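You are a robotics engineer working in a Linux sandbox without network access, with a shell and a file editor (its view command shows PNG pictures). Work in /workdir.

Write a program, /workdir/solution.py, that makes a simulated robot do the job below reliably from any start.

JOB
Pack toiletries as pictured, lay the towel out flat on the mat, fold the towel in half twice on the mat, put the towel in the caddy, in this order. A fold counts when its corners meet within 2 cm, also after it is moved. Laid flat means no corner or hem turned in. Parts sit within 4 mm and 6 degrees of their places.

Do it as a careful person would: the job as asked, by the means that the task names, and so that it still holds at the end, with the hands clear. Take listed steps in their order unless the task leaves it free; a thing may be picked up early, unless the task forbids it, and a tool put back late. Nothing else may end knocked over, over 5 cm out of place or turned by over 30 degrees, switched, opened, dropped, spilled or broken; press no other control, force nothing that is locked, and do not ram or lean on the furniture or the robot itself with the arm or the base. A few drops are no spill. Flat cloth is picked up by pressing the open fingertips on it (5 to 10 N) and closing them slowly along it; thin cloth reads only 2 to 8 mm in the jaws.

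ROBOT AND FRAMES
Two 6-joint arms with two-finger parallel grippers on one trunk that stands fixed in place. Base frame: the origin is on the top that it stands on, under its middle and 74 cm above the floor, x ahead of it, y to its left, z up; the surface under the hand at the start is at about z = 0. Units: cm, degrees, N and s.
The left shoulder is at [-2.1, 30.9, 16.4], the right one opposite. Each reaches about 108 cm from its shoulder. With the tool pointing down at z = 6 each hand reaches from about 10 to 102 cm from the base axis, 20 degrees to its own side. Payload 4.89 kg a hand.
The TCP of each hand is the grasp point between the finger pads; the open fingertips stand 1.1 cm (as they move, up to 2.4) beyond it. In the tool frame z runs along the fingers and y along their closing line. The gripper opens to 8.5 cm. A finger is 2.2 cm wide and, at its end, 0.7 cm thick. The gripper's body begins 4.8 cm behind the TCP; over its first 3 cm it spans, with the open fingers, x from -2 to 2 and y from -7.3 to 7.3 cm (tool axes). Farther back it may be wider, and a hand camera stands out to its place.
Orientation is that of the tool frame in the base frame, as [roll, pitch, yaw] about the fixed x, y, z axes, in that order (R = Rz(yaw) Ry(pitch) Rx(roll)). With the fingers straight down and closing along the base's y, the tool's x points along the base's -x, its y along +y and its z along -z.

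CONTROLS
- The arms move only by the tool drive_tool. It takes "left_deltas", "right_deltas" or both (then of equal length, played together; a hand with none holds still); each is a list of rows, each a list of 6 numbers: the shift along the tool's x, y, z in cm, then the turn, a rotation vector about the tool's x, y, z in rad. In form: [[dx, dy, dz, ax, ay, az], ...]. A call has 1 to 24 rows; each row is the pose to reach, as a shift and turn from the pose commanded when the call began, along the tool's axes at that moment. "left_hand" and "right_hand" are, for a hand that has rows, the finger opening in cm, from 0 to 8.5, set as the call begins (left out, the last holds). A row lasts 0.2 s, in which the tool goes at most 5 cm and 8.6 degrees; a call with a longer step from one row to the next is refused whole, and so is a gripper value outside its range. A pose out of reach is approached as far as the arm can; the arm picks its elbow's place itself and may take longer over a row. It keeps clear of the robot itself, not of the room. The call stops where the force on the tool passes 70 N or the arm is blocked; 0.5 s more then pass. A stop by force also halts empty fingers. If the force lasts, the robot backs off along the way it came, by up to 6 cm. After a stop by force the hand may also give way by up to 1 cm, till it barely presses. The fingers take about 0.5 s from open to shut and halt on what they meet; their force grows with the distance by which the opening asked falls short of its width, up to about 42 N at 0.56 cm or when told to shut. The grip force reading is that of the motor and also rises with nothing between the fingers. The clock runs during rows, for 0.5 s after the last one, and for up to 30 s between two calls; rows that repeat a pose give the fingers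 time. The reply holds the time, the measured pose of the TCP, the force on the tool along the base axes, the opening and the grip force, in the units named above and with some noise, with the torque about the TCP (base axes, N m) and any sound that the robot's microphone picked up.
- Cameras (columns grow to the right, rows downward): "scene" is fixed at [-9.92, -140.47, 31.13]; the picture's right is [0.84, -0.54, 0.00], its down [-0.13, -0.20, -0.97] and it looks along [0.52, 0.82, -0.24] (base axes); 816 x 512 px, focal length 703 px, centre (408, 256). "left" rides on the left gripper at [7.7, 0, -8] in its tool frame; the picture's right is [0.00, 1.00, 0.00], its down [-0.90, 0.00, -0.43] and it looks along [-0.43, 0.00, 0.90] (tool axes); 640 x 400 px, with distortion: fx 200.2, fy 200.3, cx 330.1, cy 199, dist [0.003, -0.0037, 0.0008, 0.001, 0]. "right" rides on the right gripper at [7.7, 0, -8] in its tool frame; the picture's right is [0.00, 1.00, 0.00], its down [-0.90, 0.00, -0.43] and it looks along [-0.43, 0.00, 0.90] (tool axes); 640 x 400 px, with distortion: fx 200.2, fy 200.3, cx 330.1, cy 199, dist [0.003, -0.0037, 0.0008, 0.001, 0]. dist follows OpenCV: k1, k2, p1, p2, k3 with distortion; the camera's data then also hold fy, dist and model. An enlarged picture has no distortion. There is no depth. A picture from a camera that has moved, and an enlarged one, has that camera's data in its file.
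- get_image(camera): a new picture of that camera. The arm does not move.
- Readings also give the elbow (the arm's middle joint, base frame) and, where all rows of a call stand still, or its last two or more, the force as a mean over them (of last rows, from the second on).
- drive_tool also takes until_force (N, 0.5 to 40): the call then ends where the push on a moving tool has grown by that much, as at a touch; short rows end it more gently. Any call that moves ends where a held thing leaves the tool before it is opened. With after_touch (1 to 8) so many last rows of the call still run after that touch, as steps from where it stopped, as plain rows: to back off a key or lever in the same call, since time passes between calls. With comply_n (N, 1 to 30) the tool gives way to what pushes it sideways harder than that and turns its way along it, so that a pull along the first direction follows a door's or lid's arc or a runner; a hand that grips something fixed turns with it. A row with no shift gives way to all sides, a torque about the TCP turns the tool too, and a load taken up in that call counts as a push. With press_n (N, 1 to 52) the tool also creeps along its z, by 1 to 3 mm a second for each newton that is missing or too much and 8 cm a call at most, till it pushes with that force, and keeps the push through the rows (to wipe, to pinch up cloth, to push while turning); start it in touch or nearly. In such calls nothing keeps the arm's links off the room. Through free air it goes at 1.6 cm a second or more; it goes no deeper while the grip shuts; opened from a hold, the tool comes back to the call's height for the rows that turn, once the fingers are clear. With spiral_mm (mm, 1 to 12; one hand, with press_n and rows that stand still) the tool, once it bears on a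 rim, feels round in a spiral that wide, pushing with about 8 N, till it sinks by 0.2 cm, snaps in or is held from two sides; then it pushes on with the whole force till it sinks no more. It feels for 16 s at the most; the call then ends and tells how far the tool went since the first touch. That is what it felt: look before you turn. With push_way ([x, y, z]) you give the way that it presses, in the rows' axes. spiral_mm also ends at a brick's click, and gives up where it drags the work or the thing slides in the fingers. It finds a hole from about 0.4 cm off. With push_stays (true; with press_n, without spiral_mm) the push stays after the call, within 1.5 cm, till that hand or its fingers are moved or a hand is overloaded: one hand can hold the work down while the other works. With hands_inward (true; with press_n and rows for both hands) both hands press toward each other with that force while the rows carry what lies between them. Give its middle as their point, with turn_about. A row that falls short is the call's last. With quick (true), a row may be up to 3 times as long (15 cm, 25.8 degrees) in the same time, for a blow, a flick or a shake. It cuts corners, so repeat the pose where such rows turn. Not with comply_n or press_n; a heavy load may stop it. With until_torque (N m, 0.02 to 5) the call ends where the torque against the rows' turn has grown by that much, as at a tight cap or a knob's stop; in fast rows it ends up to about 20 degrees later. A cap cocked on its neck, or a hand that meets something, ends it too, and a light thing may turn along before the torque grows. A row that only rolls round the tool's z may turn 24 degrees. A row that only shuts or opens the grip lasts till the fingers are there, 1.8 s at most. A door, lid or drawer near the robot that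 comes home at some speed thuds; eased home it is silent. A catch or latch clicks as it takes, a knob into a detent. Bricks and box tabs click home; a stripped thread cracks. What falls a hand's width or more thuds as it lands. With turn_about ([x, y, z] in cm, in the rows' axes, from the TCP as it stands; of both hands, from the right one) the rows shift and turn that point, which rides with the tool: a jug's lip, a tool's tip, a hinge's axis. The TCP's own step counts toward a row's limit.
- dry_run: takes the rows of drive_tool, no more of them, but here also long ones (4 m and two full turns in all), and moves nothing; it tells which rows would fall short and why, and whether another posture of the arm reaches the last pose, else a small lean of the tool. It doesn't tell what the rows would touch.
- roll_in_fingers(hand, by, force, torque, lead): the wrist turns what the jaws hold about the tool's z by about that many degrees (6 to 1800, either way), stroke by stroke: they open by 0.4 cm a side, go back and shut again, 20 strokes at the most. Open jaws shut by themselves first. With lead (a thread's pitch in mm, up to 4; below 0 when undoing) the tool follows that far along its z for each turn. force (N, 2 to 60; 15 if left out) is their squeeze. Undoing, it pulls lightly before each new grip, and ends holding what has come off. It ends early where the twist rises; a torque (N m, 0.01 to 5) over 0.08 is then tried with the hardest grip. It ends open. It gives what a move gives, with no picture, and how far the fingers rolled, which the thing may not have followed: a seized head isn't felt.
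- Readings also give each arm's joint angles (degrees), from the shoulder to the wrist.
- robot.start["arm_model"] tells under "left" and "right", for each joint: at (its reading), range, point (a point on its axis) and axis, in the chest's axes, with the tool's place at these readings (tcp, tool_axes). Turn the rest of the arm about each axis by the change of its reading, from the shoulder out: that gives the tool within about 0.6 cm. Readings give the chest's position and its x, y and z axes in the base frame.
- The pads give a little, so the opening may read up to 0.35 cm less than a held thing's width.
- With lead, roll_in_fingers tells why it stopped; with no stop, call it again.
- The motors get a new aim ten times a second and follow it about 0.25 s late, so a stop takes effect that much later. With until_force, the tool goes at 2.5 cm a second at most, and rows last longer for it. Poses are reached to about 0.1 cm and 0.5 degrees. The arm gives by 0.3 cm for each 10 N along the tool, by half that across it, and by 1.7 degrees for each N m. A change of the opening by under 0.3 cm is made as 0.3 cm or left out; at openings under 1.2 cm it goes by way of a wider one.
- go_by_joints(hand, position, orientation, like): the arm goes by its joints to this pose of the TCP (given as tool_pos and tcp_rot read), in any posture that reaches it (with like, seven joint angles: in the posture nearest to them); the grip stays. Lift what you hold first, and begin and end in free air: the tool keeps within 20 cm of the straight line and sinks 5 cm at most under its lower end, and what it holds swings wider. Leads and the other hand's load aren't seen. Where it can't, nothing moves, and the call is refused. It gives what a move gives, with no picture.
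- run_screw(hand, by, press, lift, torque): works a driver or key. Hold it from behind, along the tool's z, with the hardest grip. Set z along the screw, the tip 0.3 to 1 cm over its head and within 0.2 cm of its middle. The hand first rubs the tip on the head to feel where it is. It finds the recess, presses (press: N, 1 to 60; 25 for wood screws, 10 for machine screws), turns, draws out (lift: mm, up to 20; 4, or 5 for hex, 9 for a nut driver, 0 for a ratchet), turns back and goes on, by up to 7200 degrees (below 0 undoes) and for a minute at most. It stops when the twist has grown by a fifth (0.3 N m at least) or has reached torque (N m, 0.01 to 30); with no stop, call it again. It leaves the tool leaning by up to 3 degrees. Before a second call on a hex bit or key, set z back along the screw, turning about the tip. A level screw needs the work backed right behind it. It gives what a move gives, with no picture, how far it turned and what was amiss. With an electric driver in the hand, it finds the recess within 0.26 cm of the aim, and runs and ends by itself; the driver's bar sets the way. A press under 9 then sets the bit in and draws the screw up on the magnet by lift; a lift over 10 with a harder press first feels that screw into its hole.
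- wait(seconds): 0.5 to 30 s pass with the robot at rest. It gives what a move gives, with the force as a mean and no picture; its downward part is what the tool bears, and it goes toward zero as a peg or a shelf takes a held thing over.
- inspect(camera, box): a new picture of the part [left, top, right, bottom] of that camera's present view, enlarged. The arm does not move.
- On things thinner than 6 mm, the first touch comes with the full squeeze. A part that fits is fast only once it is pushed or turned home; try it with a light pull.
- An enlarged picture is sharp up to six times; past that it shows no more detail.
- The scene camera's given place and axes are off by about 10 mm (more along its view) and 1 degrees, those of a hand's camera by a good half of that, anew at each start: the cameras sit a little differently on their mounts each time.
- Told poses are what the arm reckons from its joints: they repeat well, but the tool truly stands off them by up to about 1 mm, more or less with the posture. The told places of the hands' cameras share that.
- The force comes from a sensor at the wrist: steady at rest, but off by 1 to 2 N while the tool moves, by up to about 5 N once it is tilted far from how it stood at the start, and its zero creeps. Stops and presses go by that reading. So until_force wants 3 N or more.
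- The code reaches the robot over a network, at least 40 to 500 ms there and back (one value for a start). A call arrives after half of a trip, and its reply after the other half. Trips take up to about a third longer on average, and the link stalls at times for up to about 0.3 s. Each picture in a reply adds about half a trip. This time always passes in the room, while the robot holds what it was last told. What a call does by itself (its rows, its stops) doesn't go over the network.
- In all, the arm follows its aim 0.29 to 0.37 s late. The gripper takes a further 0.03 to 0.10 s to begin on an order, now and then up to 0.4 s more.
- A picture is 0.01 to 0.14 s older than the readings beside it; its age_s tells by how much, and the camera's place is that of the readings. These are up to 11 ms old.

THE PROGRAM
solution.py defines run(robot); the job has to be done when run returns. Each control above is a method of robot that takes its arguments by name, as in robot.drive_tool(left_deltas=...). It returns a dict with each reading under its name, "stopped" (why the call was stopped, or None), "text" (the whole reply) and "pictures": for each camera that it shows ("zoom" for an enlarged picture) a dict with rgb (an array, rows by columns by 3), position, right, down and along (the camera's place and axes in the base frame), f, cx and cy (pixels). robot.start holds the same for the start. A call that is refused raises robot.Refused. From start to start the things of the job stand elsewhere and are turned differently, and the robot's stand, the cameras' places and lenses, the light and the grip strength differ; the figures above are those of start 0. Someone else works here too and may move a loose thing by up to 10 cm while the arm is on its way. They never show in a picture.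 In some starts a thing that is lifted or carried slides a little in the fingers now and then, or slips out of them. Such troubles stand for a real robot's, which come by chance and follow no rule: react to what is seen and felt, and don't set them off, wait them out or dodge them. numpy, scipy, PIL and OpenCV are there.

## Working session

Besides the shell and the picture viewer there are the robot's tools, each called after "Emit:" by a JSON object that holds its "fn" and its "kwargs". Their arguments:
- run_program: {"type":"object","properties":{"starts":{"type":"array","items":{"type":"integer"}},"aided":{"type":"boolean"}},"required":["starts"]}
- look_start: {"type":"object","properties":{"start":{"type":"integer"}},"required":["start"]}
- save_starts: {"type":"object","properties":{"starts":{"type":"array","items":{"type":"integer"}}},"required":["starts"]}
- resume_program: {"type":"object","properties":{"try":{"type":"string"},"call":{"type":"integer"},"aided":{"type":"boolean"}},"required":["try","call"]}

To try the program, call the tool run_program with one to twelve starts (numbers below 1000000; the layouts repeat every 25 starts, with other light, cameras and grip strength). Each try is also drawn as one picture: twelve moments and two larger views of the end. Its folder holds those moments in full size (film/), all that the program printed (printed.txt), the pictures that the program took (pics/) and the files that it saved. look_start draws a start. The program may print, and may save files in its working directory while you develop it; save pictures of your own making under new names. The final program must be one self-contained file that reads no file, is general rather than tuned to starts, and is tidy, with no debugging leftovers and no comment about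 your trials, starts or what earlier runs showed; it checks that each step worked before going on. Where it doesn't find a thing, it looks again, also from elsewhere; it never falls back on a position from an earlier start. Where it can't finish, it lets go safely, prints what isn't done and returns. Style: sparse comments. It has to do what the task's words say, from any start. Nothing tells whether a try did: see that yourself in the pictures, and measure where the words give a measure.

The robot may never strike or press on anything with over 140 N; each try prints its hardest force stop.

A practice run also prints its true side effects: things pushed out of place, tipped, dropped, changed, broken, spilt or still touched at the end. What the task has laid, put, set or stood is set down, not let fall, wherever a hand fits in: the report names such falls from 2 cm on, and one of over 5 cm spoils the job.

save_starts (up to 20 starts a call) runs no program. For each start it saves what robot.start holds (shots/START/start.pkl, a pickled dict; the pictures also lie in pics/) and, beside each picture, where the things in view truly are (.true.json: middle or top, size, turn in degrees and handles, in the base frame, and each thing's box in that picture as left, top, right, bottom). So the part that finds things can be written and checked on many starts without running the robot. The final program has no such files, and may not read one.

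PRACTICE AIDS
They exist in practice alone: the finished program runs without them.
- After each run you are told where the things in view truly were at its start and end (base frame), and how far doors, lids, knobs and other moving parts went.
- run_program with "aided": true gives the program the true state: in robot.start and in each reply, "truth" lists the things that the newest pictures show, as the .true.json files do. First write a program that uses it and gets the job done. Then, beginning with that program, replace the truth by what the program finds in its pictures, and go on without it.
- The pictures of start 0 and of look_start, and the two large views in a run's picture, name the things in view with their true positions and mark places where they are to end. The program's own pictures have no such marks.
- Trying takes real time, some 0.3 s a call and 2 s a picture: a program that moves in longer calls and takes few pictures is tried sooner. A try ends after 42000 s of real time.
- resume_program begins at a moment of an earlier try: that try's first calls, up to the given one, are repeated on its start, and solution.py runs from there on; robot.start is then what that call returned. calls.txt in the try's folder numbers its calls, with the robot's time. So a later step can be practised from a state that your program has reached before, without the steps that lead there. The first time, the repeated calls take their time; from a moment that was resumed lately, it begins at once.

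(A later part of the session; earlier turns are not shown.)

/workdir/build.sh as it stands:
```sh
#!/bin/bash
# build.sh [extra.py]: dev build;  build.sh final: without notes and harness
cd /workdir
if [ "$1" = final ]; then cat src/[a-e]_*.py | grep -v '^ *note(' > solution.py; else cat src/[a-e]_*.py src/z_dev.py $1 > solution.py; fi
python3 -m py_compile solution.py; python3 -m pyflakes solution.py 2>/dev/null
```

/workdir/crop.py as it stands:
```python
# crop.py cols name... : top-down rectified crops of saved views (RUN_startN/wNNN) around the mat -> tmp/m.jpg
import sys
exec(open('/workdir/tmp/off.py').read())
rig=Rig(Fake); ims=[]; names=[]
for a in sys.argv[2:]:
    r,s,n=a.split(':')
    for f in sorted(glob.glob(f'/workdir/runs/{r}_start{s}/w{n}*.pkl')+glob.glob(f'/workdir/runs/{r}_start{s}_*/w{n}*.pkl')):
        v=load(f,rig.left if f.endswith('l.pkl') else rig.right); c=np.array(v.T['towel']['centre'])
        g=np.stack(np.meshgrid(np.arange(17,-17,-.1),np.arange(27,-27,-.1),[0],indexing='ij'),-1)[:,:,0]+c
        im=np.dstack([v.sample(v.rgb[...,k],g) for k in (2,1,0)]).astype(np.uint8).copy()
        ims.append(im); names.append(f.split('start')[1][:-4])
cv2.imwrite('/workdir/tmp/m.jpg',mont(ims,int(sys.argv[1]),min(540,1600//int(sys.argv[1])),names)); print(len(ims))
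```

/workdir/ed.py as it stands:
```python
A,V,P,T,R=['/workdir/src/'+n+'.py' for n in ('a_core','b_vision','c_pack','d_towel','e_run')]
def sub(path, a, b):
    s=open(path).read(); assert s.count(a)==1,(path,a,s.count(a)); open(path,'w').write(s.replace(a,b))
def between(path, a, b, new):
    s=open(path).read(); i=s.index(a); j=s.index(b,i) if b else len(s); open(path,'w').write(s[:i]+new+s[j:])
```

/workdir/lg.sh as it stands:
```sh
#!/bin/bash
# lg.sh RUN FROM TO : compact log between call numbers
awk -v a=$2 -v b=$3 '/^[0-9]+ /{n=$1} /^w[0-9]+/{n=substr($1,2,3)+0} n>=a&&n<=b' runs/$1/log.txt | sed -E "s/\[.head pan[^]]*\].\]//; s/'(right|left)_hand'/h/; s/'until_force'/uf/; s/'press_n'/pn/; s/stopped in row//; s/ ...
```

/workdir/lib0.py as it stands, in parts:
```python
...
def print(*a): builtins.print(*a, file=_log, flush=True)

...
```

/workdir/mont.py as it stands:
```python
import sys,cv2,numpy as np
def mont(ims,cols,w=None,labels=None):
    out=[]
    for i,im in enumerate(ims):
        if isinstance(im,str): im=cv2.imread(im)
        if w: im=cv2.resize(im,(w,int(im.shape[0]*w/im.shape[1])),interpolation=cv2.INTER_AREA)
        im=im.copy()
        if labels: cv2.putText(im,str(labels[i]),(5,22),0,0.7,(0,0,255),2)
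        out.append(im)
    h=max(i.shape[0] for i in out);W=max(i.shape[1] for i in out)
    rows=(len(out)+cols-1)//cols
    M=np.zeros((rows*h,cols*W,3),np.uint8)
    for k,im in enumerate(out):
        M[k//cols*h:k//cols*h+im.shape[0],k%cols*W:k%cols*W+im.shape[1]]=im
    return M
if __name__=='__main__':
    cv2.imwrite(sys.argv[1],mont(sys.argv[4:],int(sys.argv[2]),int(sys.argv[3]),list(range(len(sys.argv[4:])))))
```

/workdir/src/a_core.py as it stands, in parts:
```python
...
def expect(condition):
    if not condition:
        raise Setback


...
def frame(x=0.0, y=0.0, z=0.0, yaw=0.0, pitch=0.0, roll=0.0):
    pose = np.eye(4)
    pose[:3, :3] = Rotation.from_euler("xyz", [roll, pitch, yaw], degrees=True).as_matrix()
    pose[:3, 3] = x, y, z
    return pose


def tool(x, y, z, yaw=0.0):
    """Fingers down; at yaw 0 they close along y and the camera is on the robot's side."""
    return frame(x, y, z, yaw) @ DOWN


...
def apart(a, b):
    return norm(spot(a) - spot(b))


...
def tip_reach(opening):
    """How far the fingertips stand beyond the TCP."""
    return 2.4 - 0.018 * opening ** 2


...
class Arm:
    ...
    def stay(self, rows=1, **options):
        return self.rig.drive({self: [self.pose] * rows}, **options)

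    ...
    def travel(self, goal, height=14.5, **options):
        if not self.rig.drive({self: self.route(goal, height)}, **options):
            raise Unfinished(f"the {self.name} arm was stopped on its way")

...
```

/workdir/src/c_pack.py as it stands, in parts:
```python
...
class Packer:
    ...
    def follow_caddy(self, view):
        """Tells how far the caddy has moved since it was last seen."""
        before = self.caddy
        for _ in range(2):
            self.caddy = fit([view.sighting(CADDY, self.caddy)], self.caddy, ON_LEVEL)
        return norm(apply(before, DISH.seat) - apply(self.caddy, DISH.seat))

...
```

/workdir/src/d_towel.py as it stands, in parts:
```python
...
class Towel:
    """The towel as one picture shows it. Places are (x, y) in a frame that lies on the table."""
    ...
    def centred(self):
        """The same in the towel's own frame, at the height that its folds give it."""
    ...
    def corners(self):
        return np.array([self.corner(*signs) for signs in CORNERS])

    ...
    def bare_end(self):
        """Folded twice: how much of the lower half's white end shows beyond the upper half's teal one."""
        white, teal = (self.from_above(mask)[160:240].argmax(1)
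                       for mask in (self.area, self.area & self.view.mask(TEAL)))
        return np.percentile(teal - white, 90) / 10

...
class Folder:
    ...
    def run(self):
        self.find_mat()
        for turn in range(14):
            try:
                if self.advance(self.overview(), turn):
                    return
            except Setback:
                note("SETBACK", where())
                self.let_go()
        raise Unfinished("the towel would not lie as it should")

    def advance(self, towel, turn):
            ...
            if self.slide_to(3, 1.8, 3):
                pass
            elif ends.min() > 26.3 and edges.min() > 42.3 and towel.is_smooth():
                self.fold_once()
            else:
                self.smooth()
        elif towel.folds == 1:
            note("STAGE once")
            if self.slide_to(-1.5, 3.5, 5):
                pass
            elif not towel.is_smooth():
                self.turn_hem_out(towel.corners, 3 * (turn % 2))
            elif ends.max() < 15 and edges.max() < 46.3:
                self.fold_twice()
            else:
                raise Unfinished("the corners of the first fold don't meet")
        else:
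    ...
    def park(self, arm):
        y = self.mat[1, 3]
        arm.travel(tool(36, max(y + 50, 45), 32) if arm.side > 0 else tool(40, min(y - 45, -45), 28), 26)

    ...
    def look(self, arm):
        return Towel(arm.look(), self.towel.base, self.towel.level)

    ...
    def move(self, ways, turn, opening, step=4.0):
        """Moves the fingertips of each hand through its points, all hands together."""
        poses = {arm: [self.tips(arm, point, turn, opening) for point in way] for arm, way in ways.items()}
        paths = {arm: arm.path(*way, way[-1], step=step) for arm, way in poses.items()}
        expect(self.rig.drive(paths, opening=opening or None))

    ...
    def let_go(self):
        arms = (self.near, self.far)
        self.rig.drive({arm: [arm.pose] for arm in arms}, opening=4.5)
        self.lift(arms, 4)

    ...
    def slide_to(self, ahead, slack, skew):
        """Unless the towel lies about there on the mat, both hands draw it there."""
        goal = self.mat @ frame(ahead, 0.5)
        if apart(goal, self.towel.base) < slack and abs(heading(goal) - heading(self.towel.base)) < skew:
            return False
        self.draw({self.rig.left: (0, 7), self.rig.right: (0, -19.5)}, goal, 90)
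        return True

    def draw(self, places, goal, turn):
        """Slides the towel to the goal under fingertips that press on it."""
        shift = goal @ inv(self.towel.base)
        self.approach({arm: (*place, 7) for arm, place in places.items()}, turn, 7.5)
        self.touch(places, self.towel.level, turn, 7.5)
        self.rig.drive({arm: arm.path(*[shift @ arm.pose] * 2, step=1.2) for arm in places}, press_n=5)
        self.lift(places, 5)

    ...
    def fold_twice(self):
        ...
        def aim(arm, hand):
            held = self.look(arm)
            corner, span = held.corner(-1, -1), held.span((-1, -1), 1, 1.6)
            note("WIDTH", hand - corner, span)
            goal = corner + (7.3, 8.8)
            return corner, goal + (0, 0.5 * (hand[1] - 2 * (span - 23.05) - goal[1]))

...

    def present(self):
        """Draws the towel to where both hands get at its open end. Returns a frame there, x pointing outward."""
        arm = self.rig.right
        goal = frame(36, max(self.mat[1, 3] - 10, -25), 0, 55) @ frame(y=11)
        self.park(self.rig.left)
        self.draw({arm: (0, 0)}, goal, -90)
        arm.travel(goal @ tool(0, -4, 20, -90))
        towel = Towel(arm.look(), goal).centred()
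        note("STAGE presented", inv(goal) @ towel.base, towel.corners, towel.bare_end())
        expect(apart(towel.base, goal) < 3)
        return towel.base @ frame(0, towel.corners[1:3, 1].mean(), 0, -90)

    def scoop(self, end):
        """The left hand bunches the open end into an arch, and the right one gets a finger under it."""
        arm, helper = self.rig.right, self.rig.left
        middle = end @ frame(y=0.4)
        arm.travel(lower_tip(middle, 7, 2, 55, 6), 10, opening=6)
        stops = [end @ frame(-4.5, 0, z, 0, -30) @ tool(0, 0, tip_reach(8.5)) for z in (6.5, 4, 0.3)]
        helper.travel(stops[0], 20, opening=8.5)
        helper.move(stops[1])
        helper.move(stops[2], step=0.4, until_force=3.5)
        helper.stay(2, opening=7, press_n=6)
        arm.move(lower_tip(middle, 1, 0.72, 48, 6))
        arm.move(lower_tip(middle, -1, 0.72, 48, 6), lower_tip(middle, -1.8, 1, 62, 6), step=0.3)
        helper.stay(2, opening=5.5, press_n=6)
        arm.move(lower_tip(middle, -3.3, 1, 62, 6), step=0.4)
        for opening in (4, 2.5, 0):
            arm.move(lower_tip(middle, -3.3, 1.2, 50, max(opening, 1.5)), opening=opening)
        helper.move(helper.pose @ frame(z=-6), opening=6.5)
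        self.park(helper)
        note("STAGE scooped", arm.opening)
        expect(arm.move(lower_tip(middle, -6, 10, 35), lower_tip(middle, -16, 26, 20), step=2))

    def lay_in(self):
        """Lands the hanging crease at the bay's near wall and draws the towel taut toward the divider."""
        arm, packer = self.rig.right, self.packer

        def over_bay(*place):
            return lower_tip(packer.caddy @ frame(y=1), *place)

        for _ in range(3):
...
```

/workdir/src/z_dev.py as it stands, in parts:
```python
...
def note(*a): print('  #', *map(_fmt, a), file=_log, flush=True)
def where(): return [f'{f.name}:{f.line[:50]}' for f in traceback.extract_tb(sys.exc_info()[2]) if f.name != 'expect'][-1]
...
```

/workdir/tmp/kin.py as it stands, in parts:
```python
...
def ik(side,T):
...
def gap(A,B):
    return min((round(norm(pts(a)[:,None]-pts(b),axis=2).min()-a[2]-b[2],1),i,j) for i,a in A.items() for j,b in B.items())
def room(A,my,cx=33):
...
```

```bash
cd /workdir && for s in 4 16 0; do echo == $s; n=$(grep -E "^[0-9]+ pinch" runs/074_start$s/log.txt | head -1 | cut -d' ' -f1); ./lg.sh 074_start$s $((n-5)) $((n+4)) 170; done; ls runs/074_start4 | head -40 | tr '\n' ' '
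```

```text
== 4
w038_look_closely_l
 # closely [13.19 21.55] [-0.25 0.1 ]
w039_look_closely_r
 # closely [ 13.5 -21.52] [-0.26 0.19]
40 touch l t=104.3 p=[51.68,27.86,3.7] r=[179.7,0.1,90.2] F=[0.0,0.0,0.3] o=4.84 g=0.1 {h: 4.8,'right_hand': 4.8} 
40 touch r t=104.3 p=[52.09,-10.52,3.68] r=[-90.1] F=[-0.1,-0.1,0.4] o=4.8 g=0.0 {h: 4.8,'right_hand': 4.8} 
41 touch l t=106.2 p=[51.71,27.83,2.68] r=[90.2] F=[-0.4,-0.2,3.1] o=4.84 g=0.7 {uf: 3.5} STOP row 5 (left hand): touch 
42 touch r t=108.2 p=[52.08,-10.48,2.64] r=[-90.1] F=[-0.9,0.5,2.4] o=4.84 g=0.0 {uf: 3.5} STOP row 6 (right hand): touch 
43 pinch l t=114.4 p=[51.74,27.81,2.94] r=[179.9,0.2,90.1] F=[0.6,-0.3,7.2] o=0.6 g=17.8 {pn: 7,h: 0.0,'right_hand': 0.0} 
43 pinch r t=114.4 p=[52.08,-10.47,2.89] r=[-179.7,0.1,-90.0] F=[-1.7,-0.3,7.3] o=0.4 g=36.2 {pn: 7,h: 0.0,'right_hand': 0.0} 
 = towel [[29.6,30.9,0.5],[29.7,-13.3,0.4],[52.7,-12.9,0.3],[53.4,30.0,0.4]] 2.1 0.94
44 lift l t=116.5 p=[51.7,27.85,3.3] r=[-180.0,0.2,90.1] F=[0.5,-0.5,1.0] o=0.44 g=35.7 
44 lift r t=116.5 p=[52.08,-10.52,3.28] r=[-179.7,0.1,-90.1] F=[-0.6,0.1,-0.5] o=0.36 g=35.6 
 = towel [[29.6,30.9,0.5],[29.7,-13.3,0.4],[53.3,-12.6,0.4],[53.4,30.0,0.4]] 2.5 0.95
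45 bring_over l t=121.7 p=[36.12,27.58,5.53] r=[-179.7,-0.2,90.1] F=[0.1,-2.6,0.5] o=0.44 g=35.8 
45 bring_over r t=121.7 p=[36.57,-12.01,5.54] r=[179.9,0.3,-90.0] F=[0.0,3.1,-0.1] o=0.36 g=35.7 
 = towel [[29.6,30.9,0.5],[29.6,-13.3,0.4],[38.0,-13.7,2.1],[36.8,29.6,1.5]] 4.7 0.51
w046_aim_l
 # WIDTH l [ 6.79 -3.22] 13.81
w047_aim_r
 # WIDTH r [7.11 0.96] 13.34
== 16
w038_look_closely_l
 # closely [13.36 21.36] [-0.08 -0.03]
w039_look_closely_r
 # closely [ 13.52 -21.8 ] [-0.2 0.23]
40 touch l t=91.9 p=[52.16,37.27,3.64] r=[-179.8,0.2,89.9] F=[-0.3,-0.2,0.0] o=4.83 g=0.0 {h: 4.8,'right_hand': 4.8} 
40 touch r t=91.9 p=[52.32,-1.07,3.77] r=[-180.0,-0.4,-89.8] F=[-0.3,-1.1,-0.6] o=4.79 g=0.0 {h: 4.8,'right_hand': 4.8} 
41 touch l t=93.5 p=[52.2,37.26,2.66] r=[-179.8,0.2,89.9] F=[-0.5,-0.1,3.1] o=4.83 g=1.0 {uf: 3.5} STOP row 5 (left hand): touch 
42 touch r t=95.2 p=[52.32,-1.08,2.71] r=[-180.0,-0.4,-89.8] F=[-0.8,-1.4,1.9] o=4.83 g=0.5 {uf: 3.5} STOP row 5 (right hand): touch 
43 pinch l t=101.2 p=[52.25,37.29,2.91] r=[-179.7,0.0,89.8] F=[-1.0,-0.4,6.5] o=0.65 g=10.1 {pn: 7,h: 0.0,'right_hand': 0.0} 
43 pinch r t=101.2 p=[52.29,-1.01,2.95] r=[-179.7,-0.3,-89.8] F=[-1.6,-2.1,6.8] o=0.44 g=24.2 {pn: 7,h: 0.0,'right_hand': 0.0} 
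 = towel [[30.0,41.0,0.5],[29.8,-3.2,0.4],[52.9,-3.4,0.3],[53.8,39.7,0.4]] 2.1 0.95
44 lift l t=103.0 p=[52.21,37.28,3.31] r=[-179.7,0.0,89.9] F=[0.0,-0.2,0.4] o=0.48 g=24.8 
44 lift r t=103.0 p=[52.27,-1.05,3.18] r=[-179.8,-0.3,-89.8] F=[-0.7,-1.8,0.0] o=0.41 g=24.8 
 = towel [[30.0,41.0,0.5],[29.8,-3.2,0.4],[53.0,-3.4,0.4],[53.8,39.7,0.4]] 2.5 0.95
45 bring_over l t=107.9 p=[36.38,37.53,5.41] r=[179.8,0.3,89.9] F=[-0.1,-2.9,-0.5] o=0.44 g=24.5 
45 bring_over r t=107.9 p=[36.8,-2.13,5.59] r=[-90.3] F=[-1.3,1.1,-0.1] o=0.41 g=24.8 
 = towel [[30.0,41.0,0.5],[29.7,-3.2,0.4],[37.6,-3.8,1.6],[37.4,39.7,1.5]] 4.6 0.51
w046_aim_l
 # WIDTH l [ 6.73 -3.19] 13.65
w047_aim_r
 # WIDTH r [7.14 1.02] 13.37
== 0
w041_look_closely_r
 # closely [ 13.66 -22.49] [0.06 0.11]
w042_look_closely_l
 # closely [13.42 21.46] [-0.12 0.12]
43 touch l t=119.5 p=[52.24,-13.24,3.7] r=[179.8,-0.2,89.0] F=[0.0,-0.3,0.9] o=4.85 g=0.1 {h: 4.8,'left_hand': 4.8} 
43 touch r t=119.5 p=[52.03,-52.42,3.69] r=[-90.7] F=[-0.2,0.4,0.3] o=4.81 g=0.1 {h: 4.8,'left_hand': 4.8} 
44 touch r t=121.4 p=[52.03,-52.44,2.72] r=[-90.7] F=[-0.7,0.7,2.5] o=4.85 g=0.7 {uf: 3.5} STOP row 5 (right hand): touch 
45 touch l t=123.4 p=[52.26,-13.25,2.7] r=[179.8,-0.2,89.0] F=[0.0,0.0,3.1] o=4.85 g=0.9 {uf: 3.5} STOP row 5 (left hand): touch 
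46 pinch l t=126.2 p=[52.24,-13.31,2.93] r=[179.6,-0.2,88.8] F=[-1.5,0.7,7.8] o=0.41 g=41.8 {pn: 7,h: 0.0,'left_hand': 0.0} 
46 pinch r t=126.2 p=[52.01,-52.44,2.95] r=[-179.6,-0.2,-90.8] F=[-1.8,1.6,7.7] o=0.41 g=41.2 {pn: 7,h: 0.0,'left_hand': 0.0} 
 = towel [[29.9,-9.6,0.5],[29.5,-53.8,0.4],[53.5,-55.0,0.3],[54.0,-11.1,0.4]] 2.0 0.95
47 lift l t=127.7 p=[52.23,-13.31,3.23] r=[179.6,-0.2,88.8] F=[-0.2,-0.5,0.8] o=0.41 g=42.1 
47 lift r t=127.7 p=[51.99,-52.42,3.26] r=[-179.6,-0.1,-90.8] F=[-0.8,0.4,0.3] o=0.41 g=42.1 
 = towel [[29.9,-9.6,0.5],[29.5,-53.8,0.4],[53.5,-55.0,0.3],[54.0,-11.1,0.4]] 2.2 0.95
48 bring_over l t=132.9 p=[36.31,-12.81,5.55] r=[-179.7,-0.2,89.6] F=[-0.3,-0.5,0.7] o=0.41 g=41.7 
48 bring_over r t=132.9 p=[36.59,-52.22,5.57] r=[179.7,0.0,-90.8] F=[-0.2,0.8,0.7] o=0.41 g=41.9 
 = towel [[29.9,-9.6,0.5],[29.5,-53.8,0.4],[37.6,-54.5,1.6],[37.5,-10.7,1.6]] 4.5 0.51
w049_aim_r
 # WIDTH r [7.06 1.42] 13.66
w050_aim_l
 # WIDTH l [ 6.54 -3.06] 13.38
calls.txt film film.png log.txt pics printed.txt solution.py w004_find_caddy_r.pkl w006_find_caddy_r.pkl w009_find_caddy_r.pkl w011_find_caddy_r.pkl w013_find_mat_r.pkl w016_find_mat_l.pkl w018_find_mat_l.pkl w020_find_mat_l.pkl w023_overview_l.pkl w025_overview_l.pkl w035_overview_l.pkl w038_look_closely_l.pkl w039_look_closely_r.pkl w046_aim_l.pkl w047_aim_r.pkl w049_aim_l.pkl w050_aim_r.pkl w059_overview_l.pkl w069_overview_l.pkl w071_look_closely_l.pkl w077_aim_l.pkl w079_aim_l.pkl w088_overview_l.pkl w096_present_r.pkl w113_lay_in_r.pkl w119_stow_r.pkl 
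```

```bash
cd /workdir && ls runs/074_start{16,8,19,12} | grep overview | tr '\n' ' '; python3 crop.py 3 074:4:059 074:4:069 074:4:088 074:16:059 074:16:069 074:16:090 074:8:059 074:19:061 074:19:078
```

```text
w023_overview_l.pkl w025_overview_l.pkl w035_overview_l.pkl w059_overview_l.pkl w076_overview_l.pkl w104_overview_l.pkl w106_overview_l.pkl w113_overview_l.pkl w120_overview_l.pkl w122_overview_l.pkl w132_overview_l.pkl w139_overview_l.pkl w141_overview_l.pkl w143_overview_l.pkl w154_overview_l.pkl w161_overview_l.pkl w168_overview_l.pkl w175_overview_l.pkl w177_overview_l.pkl w179_overview_l.pkl w023_overview_l.pkl w025_overview_l.pkl w035_overview_l.pkl w059_overview_l.pkl w069_overview_l.pkl w090_overview_l.pkl w118_overview_l.pkl w120_overview_l.pkl w122_overview_l.pkl w129_overview_l.pkl w131_overview_l.pkl w159_overview_l.pkl w161_overview_l.pkl w163_overview_l.pkl w170_overview_l.pkl w172_overview_l.pkl w174_overview_l.pkl w181_overview_l.pkl w183_overview_l.pkl w192_overview_l.pkl w194_overview_l.pkl w196_overview_l.pkl w203_overview_l.pkl w205_overview_l.pkl w207_overview_l.pkl w214_overview_l.pkl w216_overview_l.pkl w218_overview_l.pkl w023_overview_l.pkl w025_overview_l.pkl w027_overview_l.pkl w037_overview_l.pkl w061_overview_l.pkl w078_overview_l.pkl w023_overview_r.pkl w025_overview_r.pkl w035_overview_r.pkl w059_overview_r.pkl w076_overview_r.pkl 9
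```

View /workdir/tmp/m.jpg

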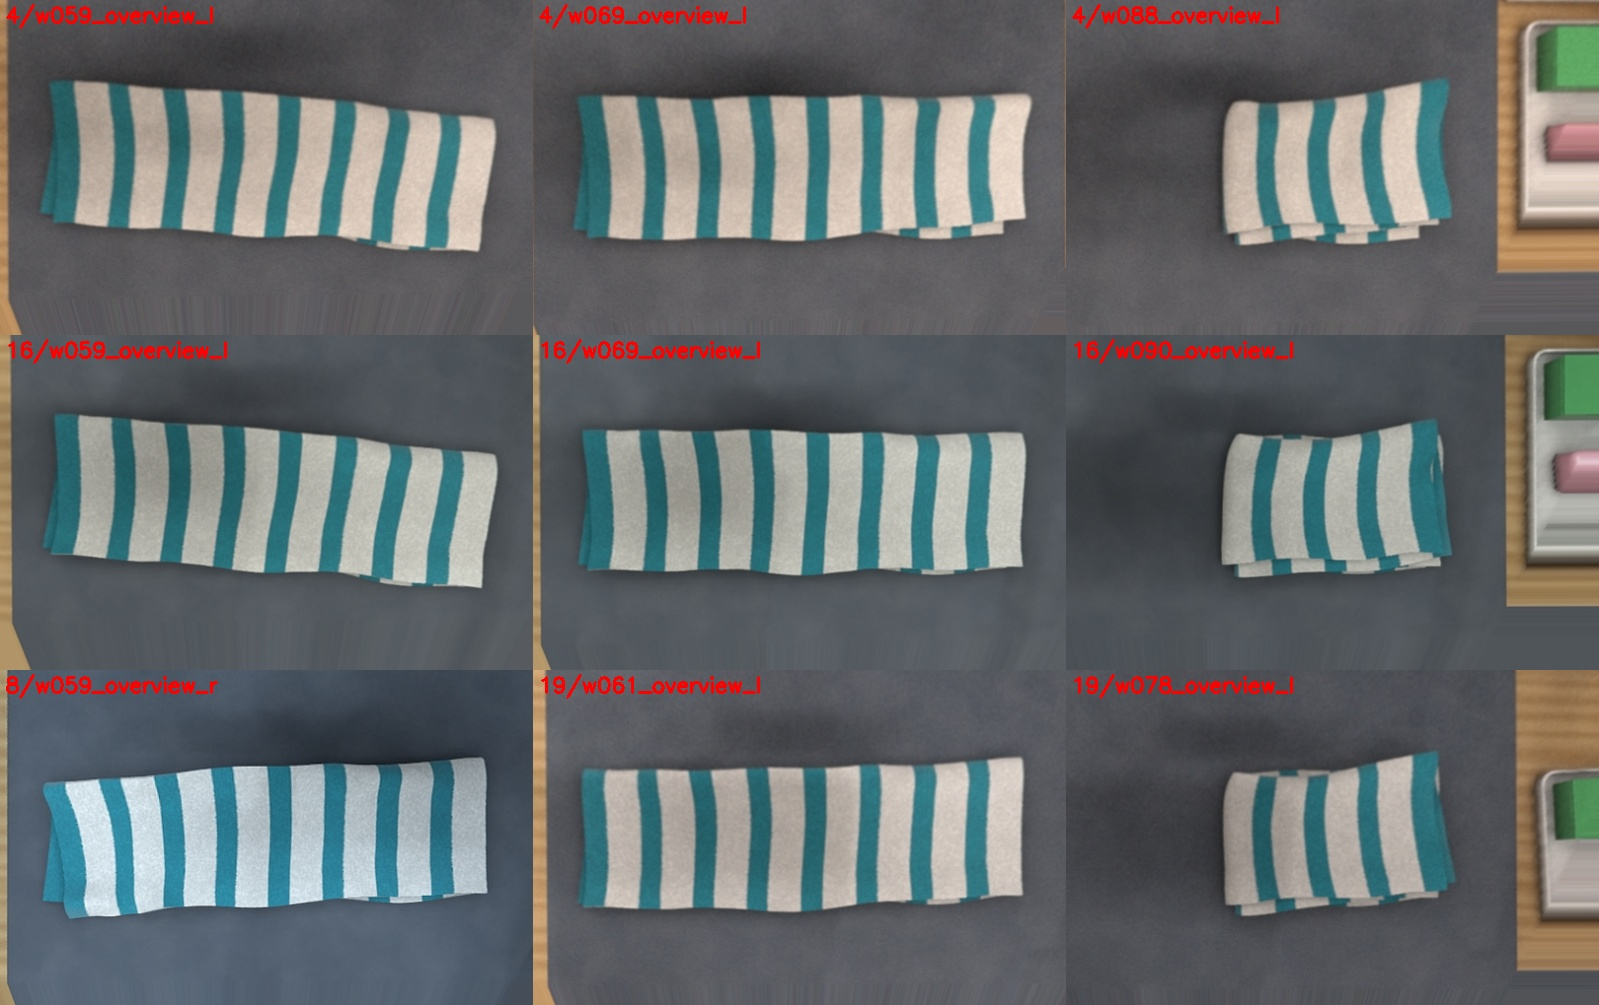

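```bash
cd /workdir && cat tmp/kin.py; cat tmp/off.py; ./lg.sh 074_start3 96 101 200 | grep -v '= '; ./lg.sh 074_start19 88 88 420
```

```text
# offline UR kinematics: ik(side,pose)->(q,capsules); gap(capsA,capsB); room(caps,maty,caddyx)
import numpy as np,sys
exec(open('/workdir/src/a_core.py').read())
def ik(side,T):
    b=np.array([6,42*side,16.38]); z=T[:3,2]; w=T[:3,3]-24.2*z; d=(w-b)[:2]; r=norm(d)
    if r<13: return None
    az=np.arctan2(d[1],d[0])+side*np.arcsin(12.7/r); u=np.array([np.cos(az),np.sin(az),0]); n=-side*np.array([-u[1],u[0],0])
    a5=unit(np.cross(n,z))*side
    w2=w-10*a5; w1=w2-12.7*n; X,Z=(w1-b)@u,(w1-b)[2]; D=np.hypot(X,Z)
    if D>81.6: return None
    el=np.arccos((D*D-42.5**2-39.2**2)/(2*42.5*39.2)); sh=np.arctan2(Z,X)+np.arccos((D*D+42.5**2-39.2**2)/(2*42.5*D))
    e=b+42.5*(np.cos(sh)*u+[0,0,np.sin(sh)])
    j2=90-np.degrees(sh); j3=np.degrees(el); j4=j2+j3+np.degrees(np.arctan2(a5[2],a5@u))
    j6=np.degrees(np.arctan2(np.cross(a5,-T[:3,0])@z,a5@-T[:3,0]))*-side
    q=np.array([-side*np.degrees(az),j2,j3,j4,np.degrees(np.arccos(n@z)),j6])
    P=lambda *p:apply(T,p)
    caps=dict(base=(b*[1,1,0],b,7),shoulder=(b,b+15*n,6.5),upper=(b+13.8*n,e+13.8*n,5.5),elbow=(e,e+15*n,6.5),fore=(e,w1,4.5),w1=(w1-2*n,w2,4.5),w2=(w2-2*a5,w,4.5),w3=(w-2*z,P(0,0,-9),4.5),fing=(P(0,-4.5,-5.5),P(0,4.5,-5.5),2.3),cam=(P(7.7,-2,-9.5),P(7.7,2,-9.5),3))
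    return q,caps
S=np.linspace(0,1,14)[:,None]
pts=lambda c:c[0]+S*(c[1]-c[0])
def gap(A,B):
    return min((round(norm(pts(a)[:,None]-pts(b),axis=2).min()-a[2]-b[2],1),i,j) for i,a in A.items() for j,b in B.items())
def room(A,my,cx=33):
    out=[]
    for k,c in A.items():
        if k in('base','shoulder','fing'):continue
        p=pts(c); box=lambda lo,hi,p=p:norm(np.maximum(np.maximum(np.array(lo)-p,p-hi),0),axis=1).min()-c[2]
        card=apply(inv(frame(55,0,0,0,-54)),p)
        out+=[(p[:,2].min()-c[2],k,'table'),(77-p[:,0].max()-c[2],k,'wall'),(box((0,my-70,-1),(33,my-28,0),card),k,'card'),(box((42,my+32,0),(52,my+55,15)),k,'trap'),(box((cx+11,my-67,0),(cx+14.5,my-62.5,10.4)),k,'bottle')]
    m=min(out); return round(m[0],1),m[1],m[2]
import pickle,glob,time,sys,os
sys.path.insert(0,'/workdir')
for f in sorted(glob.glob('/workdir/src/[a-e]_*.py')): exec(compile(open(f).read(),f,'exec'))
from mont import mont
np.set_printoptions(precision=2,suppress=True,linewidth=200)
NAMES={CADDY:'caddy',DISH:'soap dish',SOAP:'pink soap',LID:'soap dish lid',BOTTLE:'travel shampoo',CAP:'shampoo cap'}
class Fake: start={}
def load(path,arm):
    d=pickle.load(open(path,'rb')); arm.rig.readings=d['st']
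    if 'mount' in d: arm.mount=d['mount']
    key=os.path.dirname(path)
    if getattr(arm,'key',None)!=key:
        arm.key=key; f0=sorted(glob.glob(key+'/w*'+path[-6:]))[0]
        arm.cast=colour_cast(np.log(cv2.GaussianBlur(pickle.load(open(f0,'rb'))['pic']['rgb'].astype(np.float32),(0,0),.8)+6))
    v=View(arm,d['pic']); v.T={t['name']:t for t in (d['truth'] or []) if 'centre' in t}; v.d=d; return v
def tpose(T,th):
    t=T[NAMES[th]]; return frame(*t['centre'][:2],t['foot_top_z'][0],t['yaw']+(90 if th is CADDY else 0))
def err(a,b): return np.r_[spot(a)-spot(b),wrap(heading(a)-heading(b),180)]
def draw(v,*masks):
    im=v.rgb[...,::-1].astype(np.uint8).copy()
    for m,c in zip(masks,[(0,0,255),(255,255,255),(0,255,255),(255,0,255)]*5):
        cv2.drawContours(im,cv2.findContours(m.astype(np.uint8),cv2.RETR_LIST,cv2.CHAIN_APPROX_NONE)[0],-1,c,1)
    return im
def note(*a): pass
96 scoop r t=207.8 p=[32.88,9.81,4.06] r=[-129.6,0.0,52.8] F=[2.5,2.9,-0.4] o=4.05 g=0.1 {h: 4.0} 
97 scoop r t=208.8 p=[33.37,9.31,3.63] r=[-130.0,-0.1,53.2] F=[2.5,3.4,0.3] o=2.33 g=1.2 {h: 2.5} 
98 scoop r t=210.7 p=[33.77,9.05,3.34] r=[-129.9,0.3,53.6] F=[2.0,0.8,0.3] o=0.95 g=33.7 {h: 0.0} 
99 scoop l t=212.0 p=[28.49,12.52,8.37] r=[179.9,29.9,143.2] F=[0.0,1.5,-0.3] o=6.53 g=0.1 {h: 6.5} 
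100 park l t=216.9 p=[36.03,67.24,31.99] r=[179.8,0.2,-179.9] F=[0.0,-1.0,0.7] o=6.53 g=0.0 
 # STAGE scooped 0.93
101 scoop r t=220.2 p=[24.76,15.82,24.31] r=[-156.1,0.2,53.8] F=[2.1,2.3,-1.5] o=0.88 g=30.4 ['right hand out of reach,approached as far as the arm can: row 13 (row 13: joint 6 at its end (1 is at the
 # SETBACK scoop:expect(arm.move(lower_tip(middle,-6,10,35),low
88 scoop l t=217.2 p=[31.35,15.4,8.72] r=[-179.9,29.9,143.7] F=[0.1,0.2,-0.7] o=8.52 g=0.0 {h: 8.5} ["left hand out of reach,approached as far as the arm can: row 20 (row 20: the arm would meet the robot's body; short by 1.3 cm and 0.0 degrees)"]
 # material UNFINISHED the left arm was stopped on its way
```

```bash
cd /workdir && cat > tmp/k3.py <<'E'
exec(open('/workdir/tmp/kin.py').read())
np.set_printoptions(precision=0,suppress=True)
def lower_tip(base, x, z, lean, opening=1.5): return base @ frame(x, 0, z, 0, lean) @ tool(-opening / 2, 0, tip_reach(opening), -90)
for my,E in ((22,(36,4,-35)),(22,(38,4,-35)),(22,(38,4,-25)),(17,(38,-1,-35)),(7,(38,-11,-35)),(-3,(38,-15,-35)),(-33,(38,-25,-35)),(-33,(36,-25,-35))):
    end=frame(E[0],E[1],0,E[2]); L=end@frame(-4.5,0,2,0,-30)@tool(0,0,tip_reach(8.5)); R=lower_tip(end,-2.5,1,62,6)
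    (ql,A),(qr,B)=ik(1,L),ik(-1,R); R0=lower_tip(end,7,2,55,6); B0=ik(-1,R0)[1]
    wl=norm((L[:3,3]-24.2*L[:3,2])[:2]-(6,42)); wl2=norm((L[:3,3]-30.2*L[:3,2])[:2]-(6,42))
    print(my,E,'wl %.1f %.1f'%(wl,wl2),ql,qr,gap(A,B),room(A,my),room(B0,my),'j6 lift',[ik(-1,lower_tip(end,*p))[0][5].round() for p in((-6,10,40),(-16,26,30))])
E
python3 tmp/k3.py
```

```text
22 (36, 4, -35) wl 32.4 29.7 [ 37.  17. 150. 197.  91.   2.] [ 25.  33. 106.  95.  40. 129.] (np.float64(3.1), 'w3', 'fing') (np.float64(4.3), 'cam', 'table') (np.float64(4.2), 'w3', 'card') j6 lift [np.float64(152.0), np.float64(171.0)]
22 (38, 4, -35) wl 33.4 30.6 [ 35.  17. 149. 196.  90.   0.] [ 24.  34. 103.  93.  41. 128.] (np.float64(3.1), 'w3', 'fing') (np.float64(4.3), 'cam', 'table') (np.float64(2.6), 'w3', 'card') j6 lift [np.float64(151.0), np.float64(169.0)]
22 (38, 4, -25) wl 34.9 32.5 [ 40.  18. 146. 193.  98.  13.] [ 26.  37.  96.  83.  47. 120.] (np.float64(3.1), 'w3', 'fing') (np.float64(4.3), 'cam', 'table') (np.float64(0.6), 'w3', 'card') j6 lift [np.float64(140.0), np.float64(158.0)]
17 (38, -1, -35) wl 37.7 35.1 [ 42.  20. 142. 192.  93.   6.] [ 19.  31. 107.  91.  44. 123.] (np.float64(3.1), 'w3', 'fing') (np.float64(4.3), 'cam', 'table') (np.float64(2.6), 'w3', 'card') j6 lift [np.float64(145.0), np.float64(165.0)]
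7 (38, -11, -35) wl 46.7 44.2 [ 52.  27. 127. 183.  98.  15.] [  9.  27. 114.  87.  52. 114.] (np.float64(3.1), 'w3', 'fing') (np.float64(4.3), 'cam', 'table') (np.float64(2.6), 'w3', 'card') j6 lift [np.float64(134.0), np.float64(153.0)]
-3 (38, -15, -35) wl 50.5 48.0 [ 55.  30. 121. 179. 100.  17.] [  4.  26. 116.  86.  56. 111.] (np.float64(3.1), 'w3', 'fing') (np.float64(4.3), 'cam', 'table') (np.float64(2.6), 'w3', 'card') j6 lift [np.float64(129.0), np.float64(148.0)]
-33 (38, -25, -35) wl 59.9 57.6 [ 60.  37. 105. 170. 102.  22.] [ -8.  24. 118.  83.  66. 103.] (np.float64(3.1), 'w3', 'fing') (np.float64(4.3), 'cam', 'table') (np.float64(6.1), 'w3', 'table') j6 lift [np.float64(116.0), np.float64(132.0)]
-33 (36, -25, -35) wl 59.3 57.1 [ 62.  37. 106. 170. 103.  24.] [ -8.  22. 122.  84.  67. 103.] (np.float64(3.1), 'w3', 'fing') (np.float64(4.3), 'cam', 'table') (np.float64(6.1), 'w3', 'table') j6 lift [np.float64(116.0), np.float64(133.0)]
```

```bash
cd /workdir
python3 - <<'E'
from ed import *
between(T,"    def present(self):","",'''    def present(self):
        """Draws the towel to where both hands get at its open end. Returns a frame there, x pointing outward."""
        arm = self.rig.right
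        goal = frame(36, max(self.mat[1, 3] - 18, -25), 0, 55) @ frame(y=11)
        self.park(self.rig.left)
        self.draw({arm: (0, 0)}, goal, -90)
        arm.travel(goal @ tool(0, -4, 20, -90))
        towel = Towel(arm.look(), goal).centred()
        note("STAGE presented", inv(goal) @ towel.base, towel.corners, towel.bare_end())
        expect(apart(towel.base, goal) < 3)
        return towel.base @ frame(0, towel.corners[1:3, 1].mean(), 0, -90)

    def scoop(self, end):
        """The left hand bunches the open end into an arch, and the right one gets a finger under it."""
        arm, helper = self.rig.right, self.rig.left
        middle = end @ frame(y=0.4)
        arm.travel(lower_tip(middle, 7, 2, 55, 6), 10, opening=6)
        stops = [end @ frame(-4.5, 0, z, 0, -30) @ tool(0, 0, tip_reach(8.5)) for z in (6.5, 4, 0.3)]
        helper.travel(stops[0], 20, opening=8.5)
        helper.move(stops[1])
        helper.move(stops[2], step=0.4, until_force=3.5)
        helper.stay(2, opening=7, press_n=6)
        arm.move(lower_tip(middle, 1, 0.72, 48, 6))
        arm.move(lower_tip(middle, -1, 0.72, 48, 6), lower_tip(middle, -1.8, 1, 62, 6), step=0.3)
        helper.stay(2, opening=5.5, press_n=6)
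        arm.move(lower_tip(middle, -2.5, 1, 62, 6), step=0.4)
        helper.stay(2, opening=8.5, press_n=5)
        helper.move(helper.pose @ frame(z=-6))
        self.park(helper)
        note("STAGE entered", JAW(arm))
        for opening in (4, 2.5, 0):
            arm.move(lower_tip(middle, -2.5, 1.2, 50, max(opening, 1.5)), opening=opening)
        expect(arm.move(lower_tip(middle, -6, 10, 40), lower_tip(middle, -14, 26, 30), step=2))
        note("STAGE scooped", arm.opening, JAW(arm))

    def lay_in(self):
        """Lands the hanging crease at the bay's near wall and draws the towel taut toward the divider.
        The last stretch goes back and sideways, which spreads the drooping corners."""
        arm, packer = self.rig.right, self.packer

        def over_bay(x, y, *rest):
            return lower_tip(packer.caddy @ frame(y=y), x, *rest)

        for _ in range(3):
            arm.travel(over_bay(-8, 0, 26, 25))
            moved = packer.follow_caddy(arm.look())
            note("STAGE hang", moved, packer.caddy)
            if moved < 1:
                break
        way = [(-14.5, 0, 25, 25), (-14.5, 0, 20.5, 25), (-5.5, 0, 16, 30), (0, -0.5, 10, 40), (2.4, -1, 6.5, 42),
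               (0.5, 0.5, 2.8, 42)]
        expect(arm.move(*(over_bay(*place) for place in way), step=1.2))
        arm.move(over_bay(*way[-1], 4.5), opening=4.5)
        arm.move(over_bay(6.5, 0.5, 5.7, 42, 4.5), step=0.6)
''')
sub(T,"if self.slide_to(-1.5, 3.5, 5):","if self.slide_to(-1.5, 4.5, 10):")
sub(T,"self.draw({self.rig.left: (0, 7), self.rig.right: (0, -19.5)}, goal, 90)","left = 13 if self.towel.folds else 7\n        self.draw({self.rig.left: (0, left), self.rig.right: (0, left - 26.5)}, goal, 90)")
sub(T,"goal = corner + (7.3, 8.8)","goal = corner + (7.0, 8.8)")
sub(T,'''                note("SETBACK", where())
                self.let_go()''','''                note("SETBACK", where())
                break''')
E
cat >> src/z_dev.py <<'E'
def JAW(arm):
    r = SPY.inspect(camera=arm.name, box=[230, 130, 454, 270]); p = dict(r['pictures']['zoom']); p['rgb'] = (255 * (np.rot90(p['rgb'], -1) / 255) ** .7).astype('u1').copy()
    pickle.dump(dict(pic=p), open(f'w{SPY.n:03d}_jaw.pkl', 'wb')); return ''
E
./build.sh
```

```text
(no output)
```

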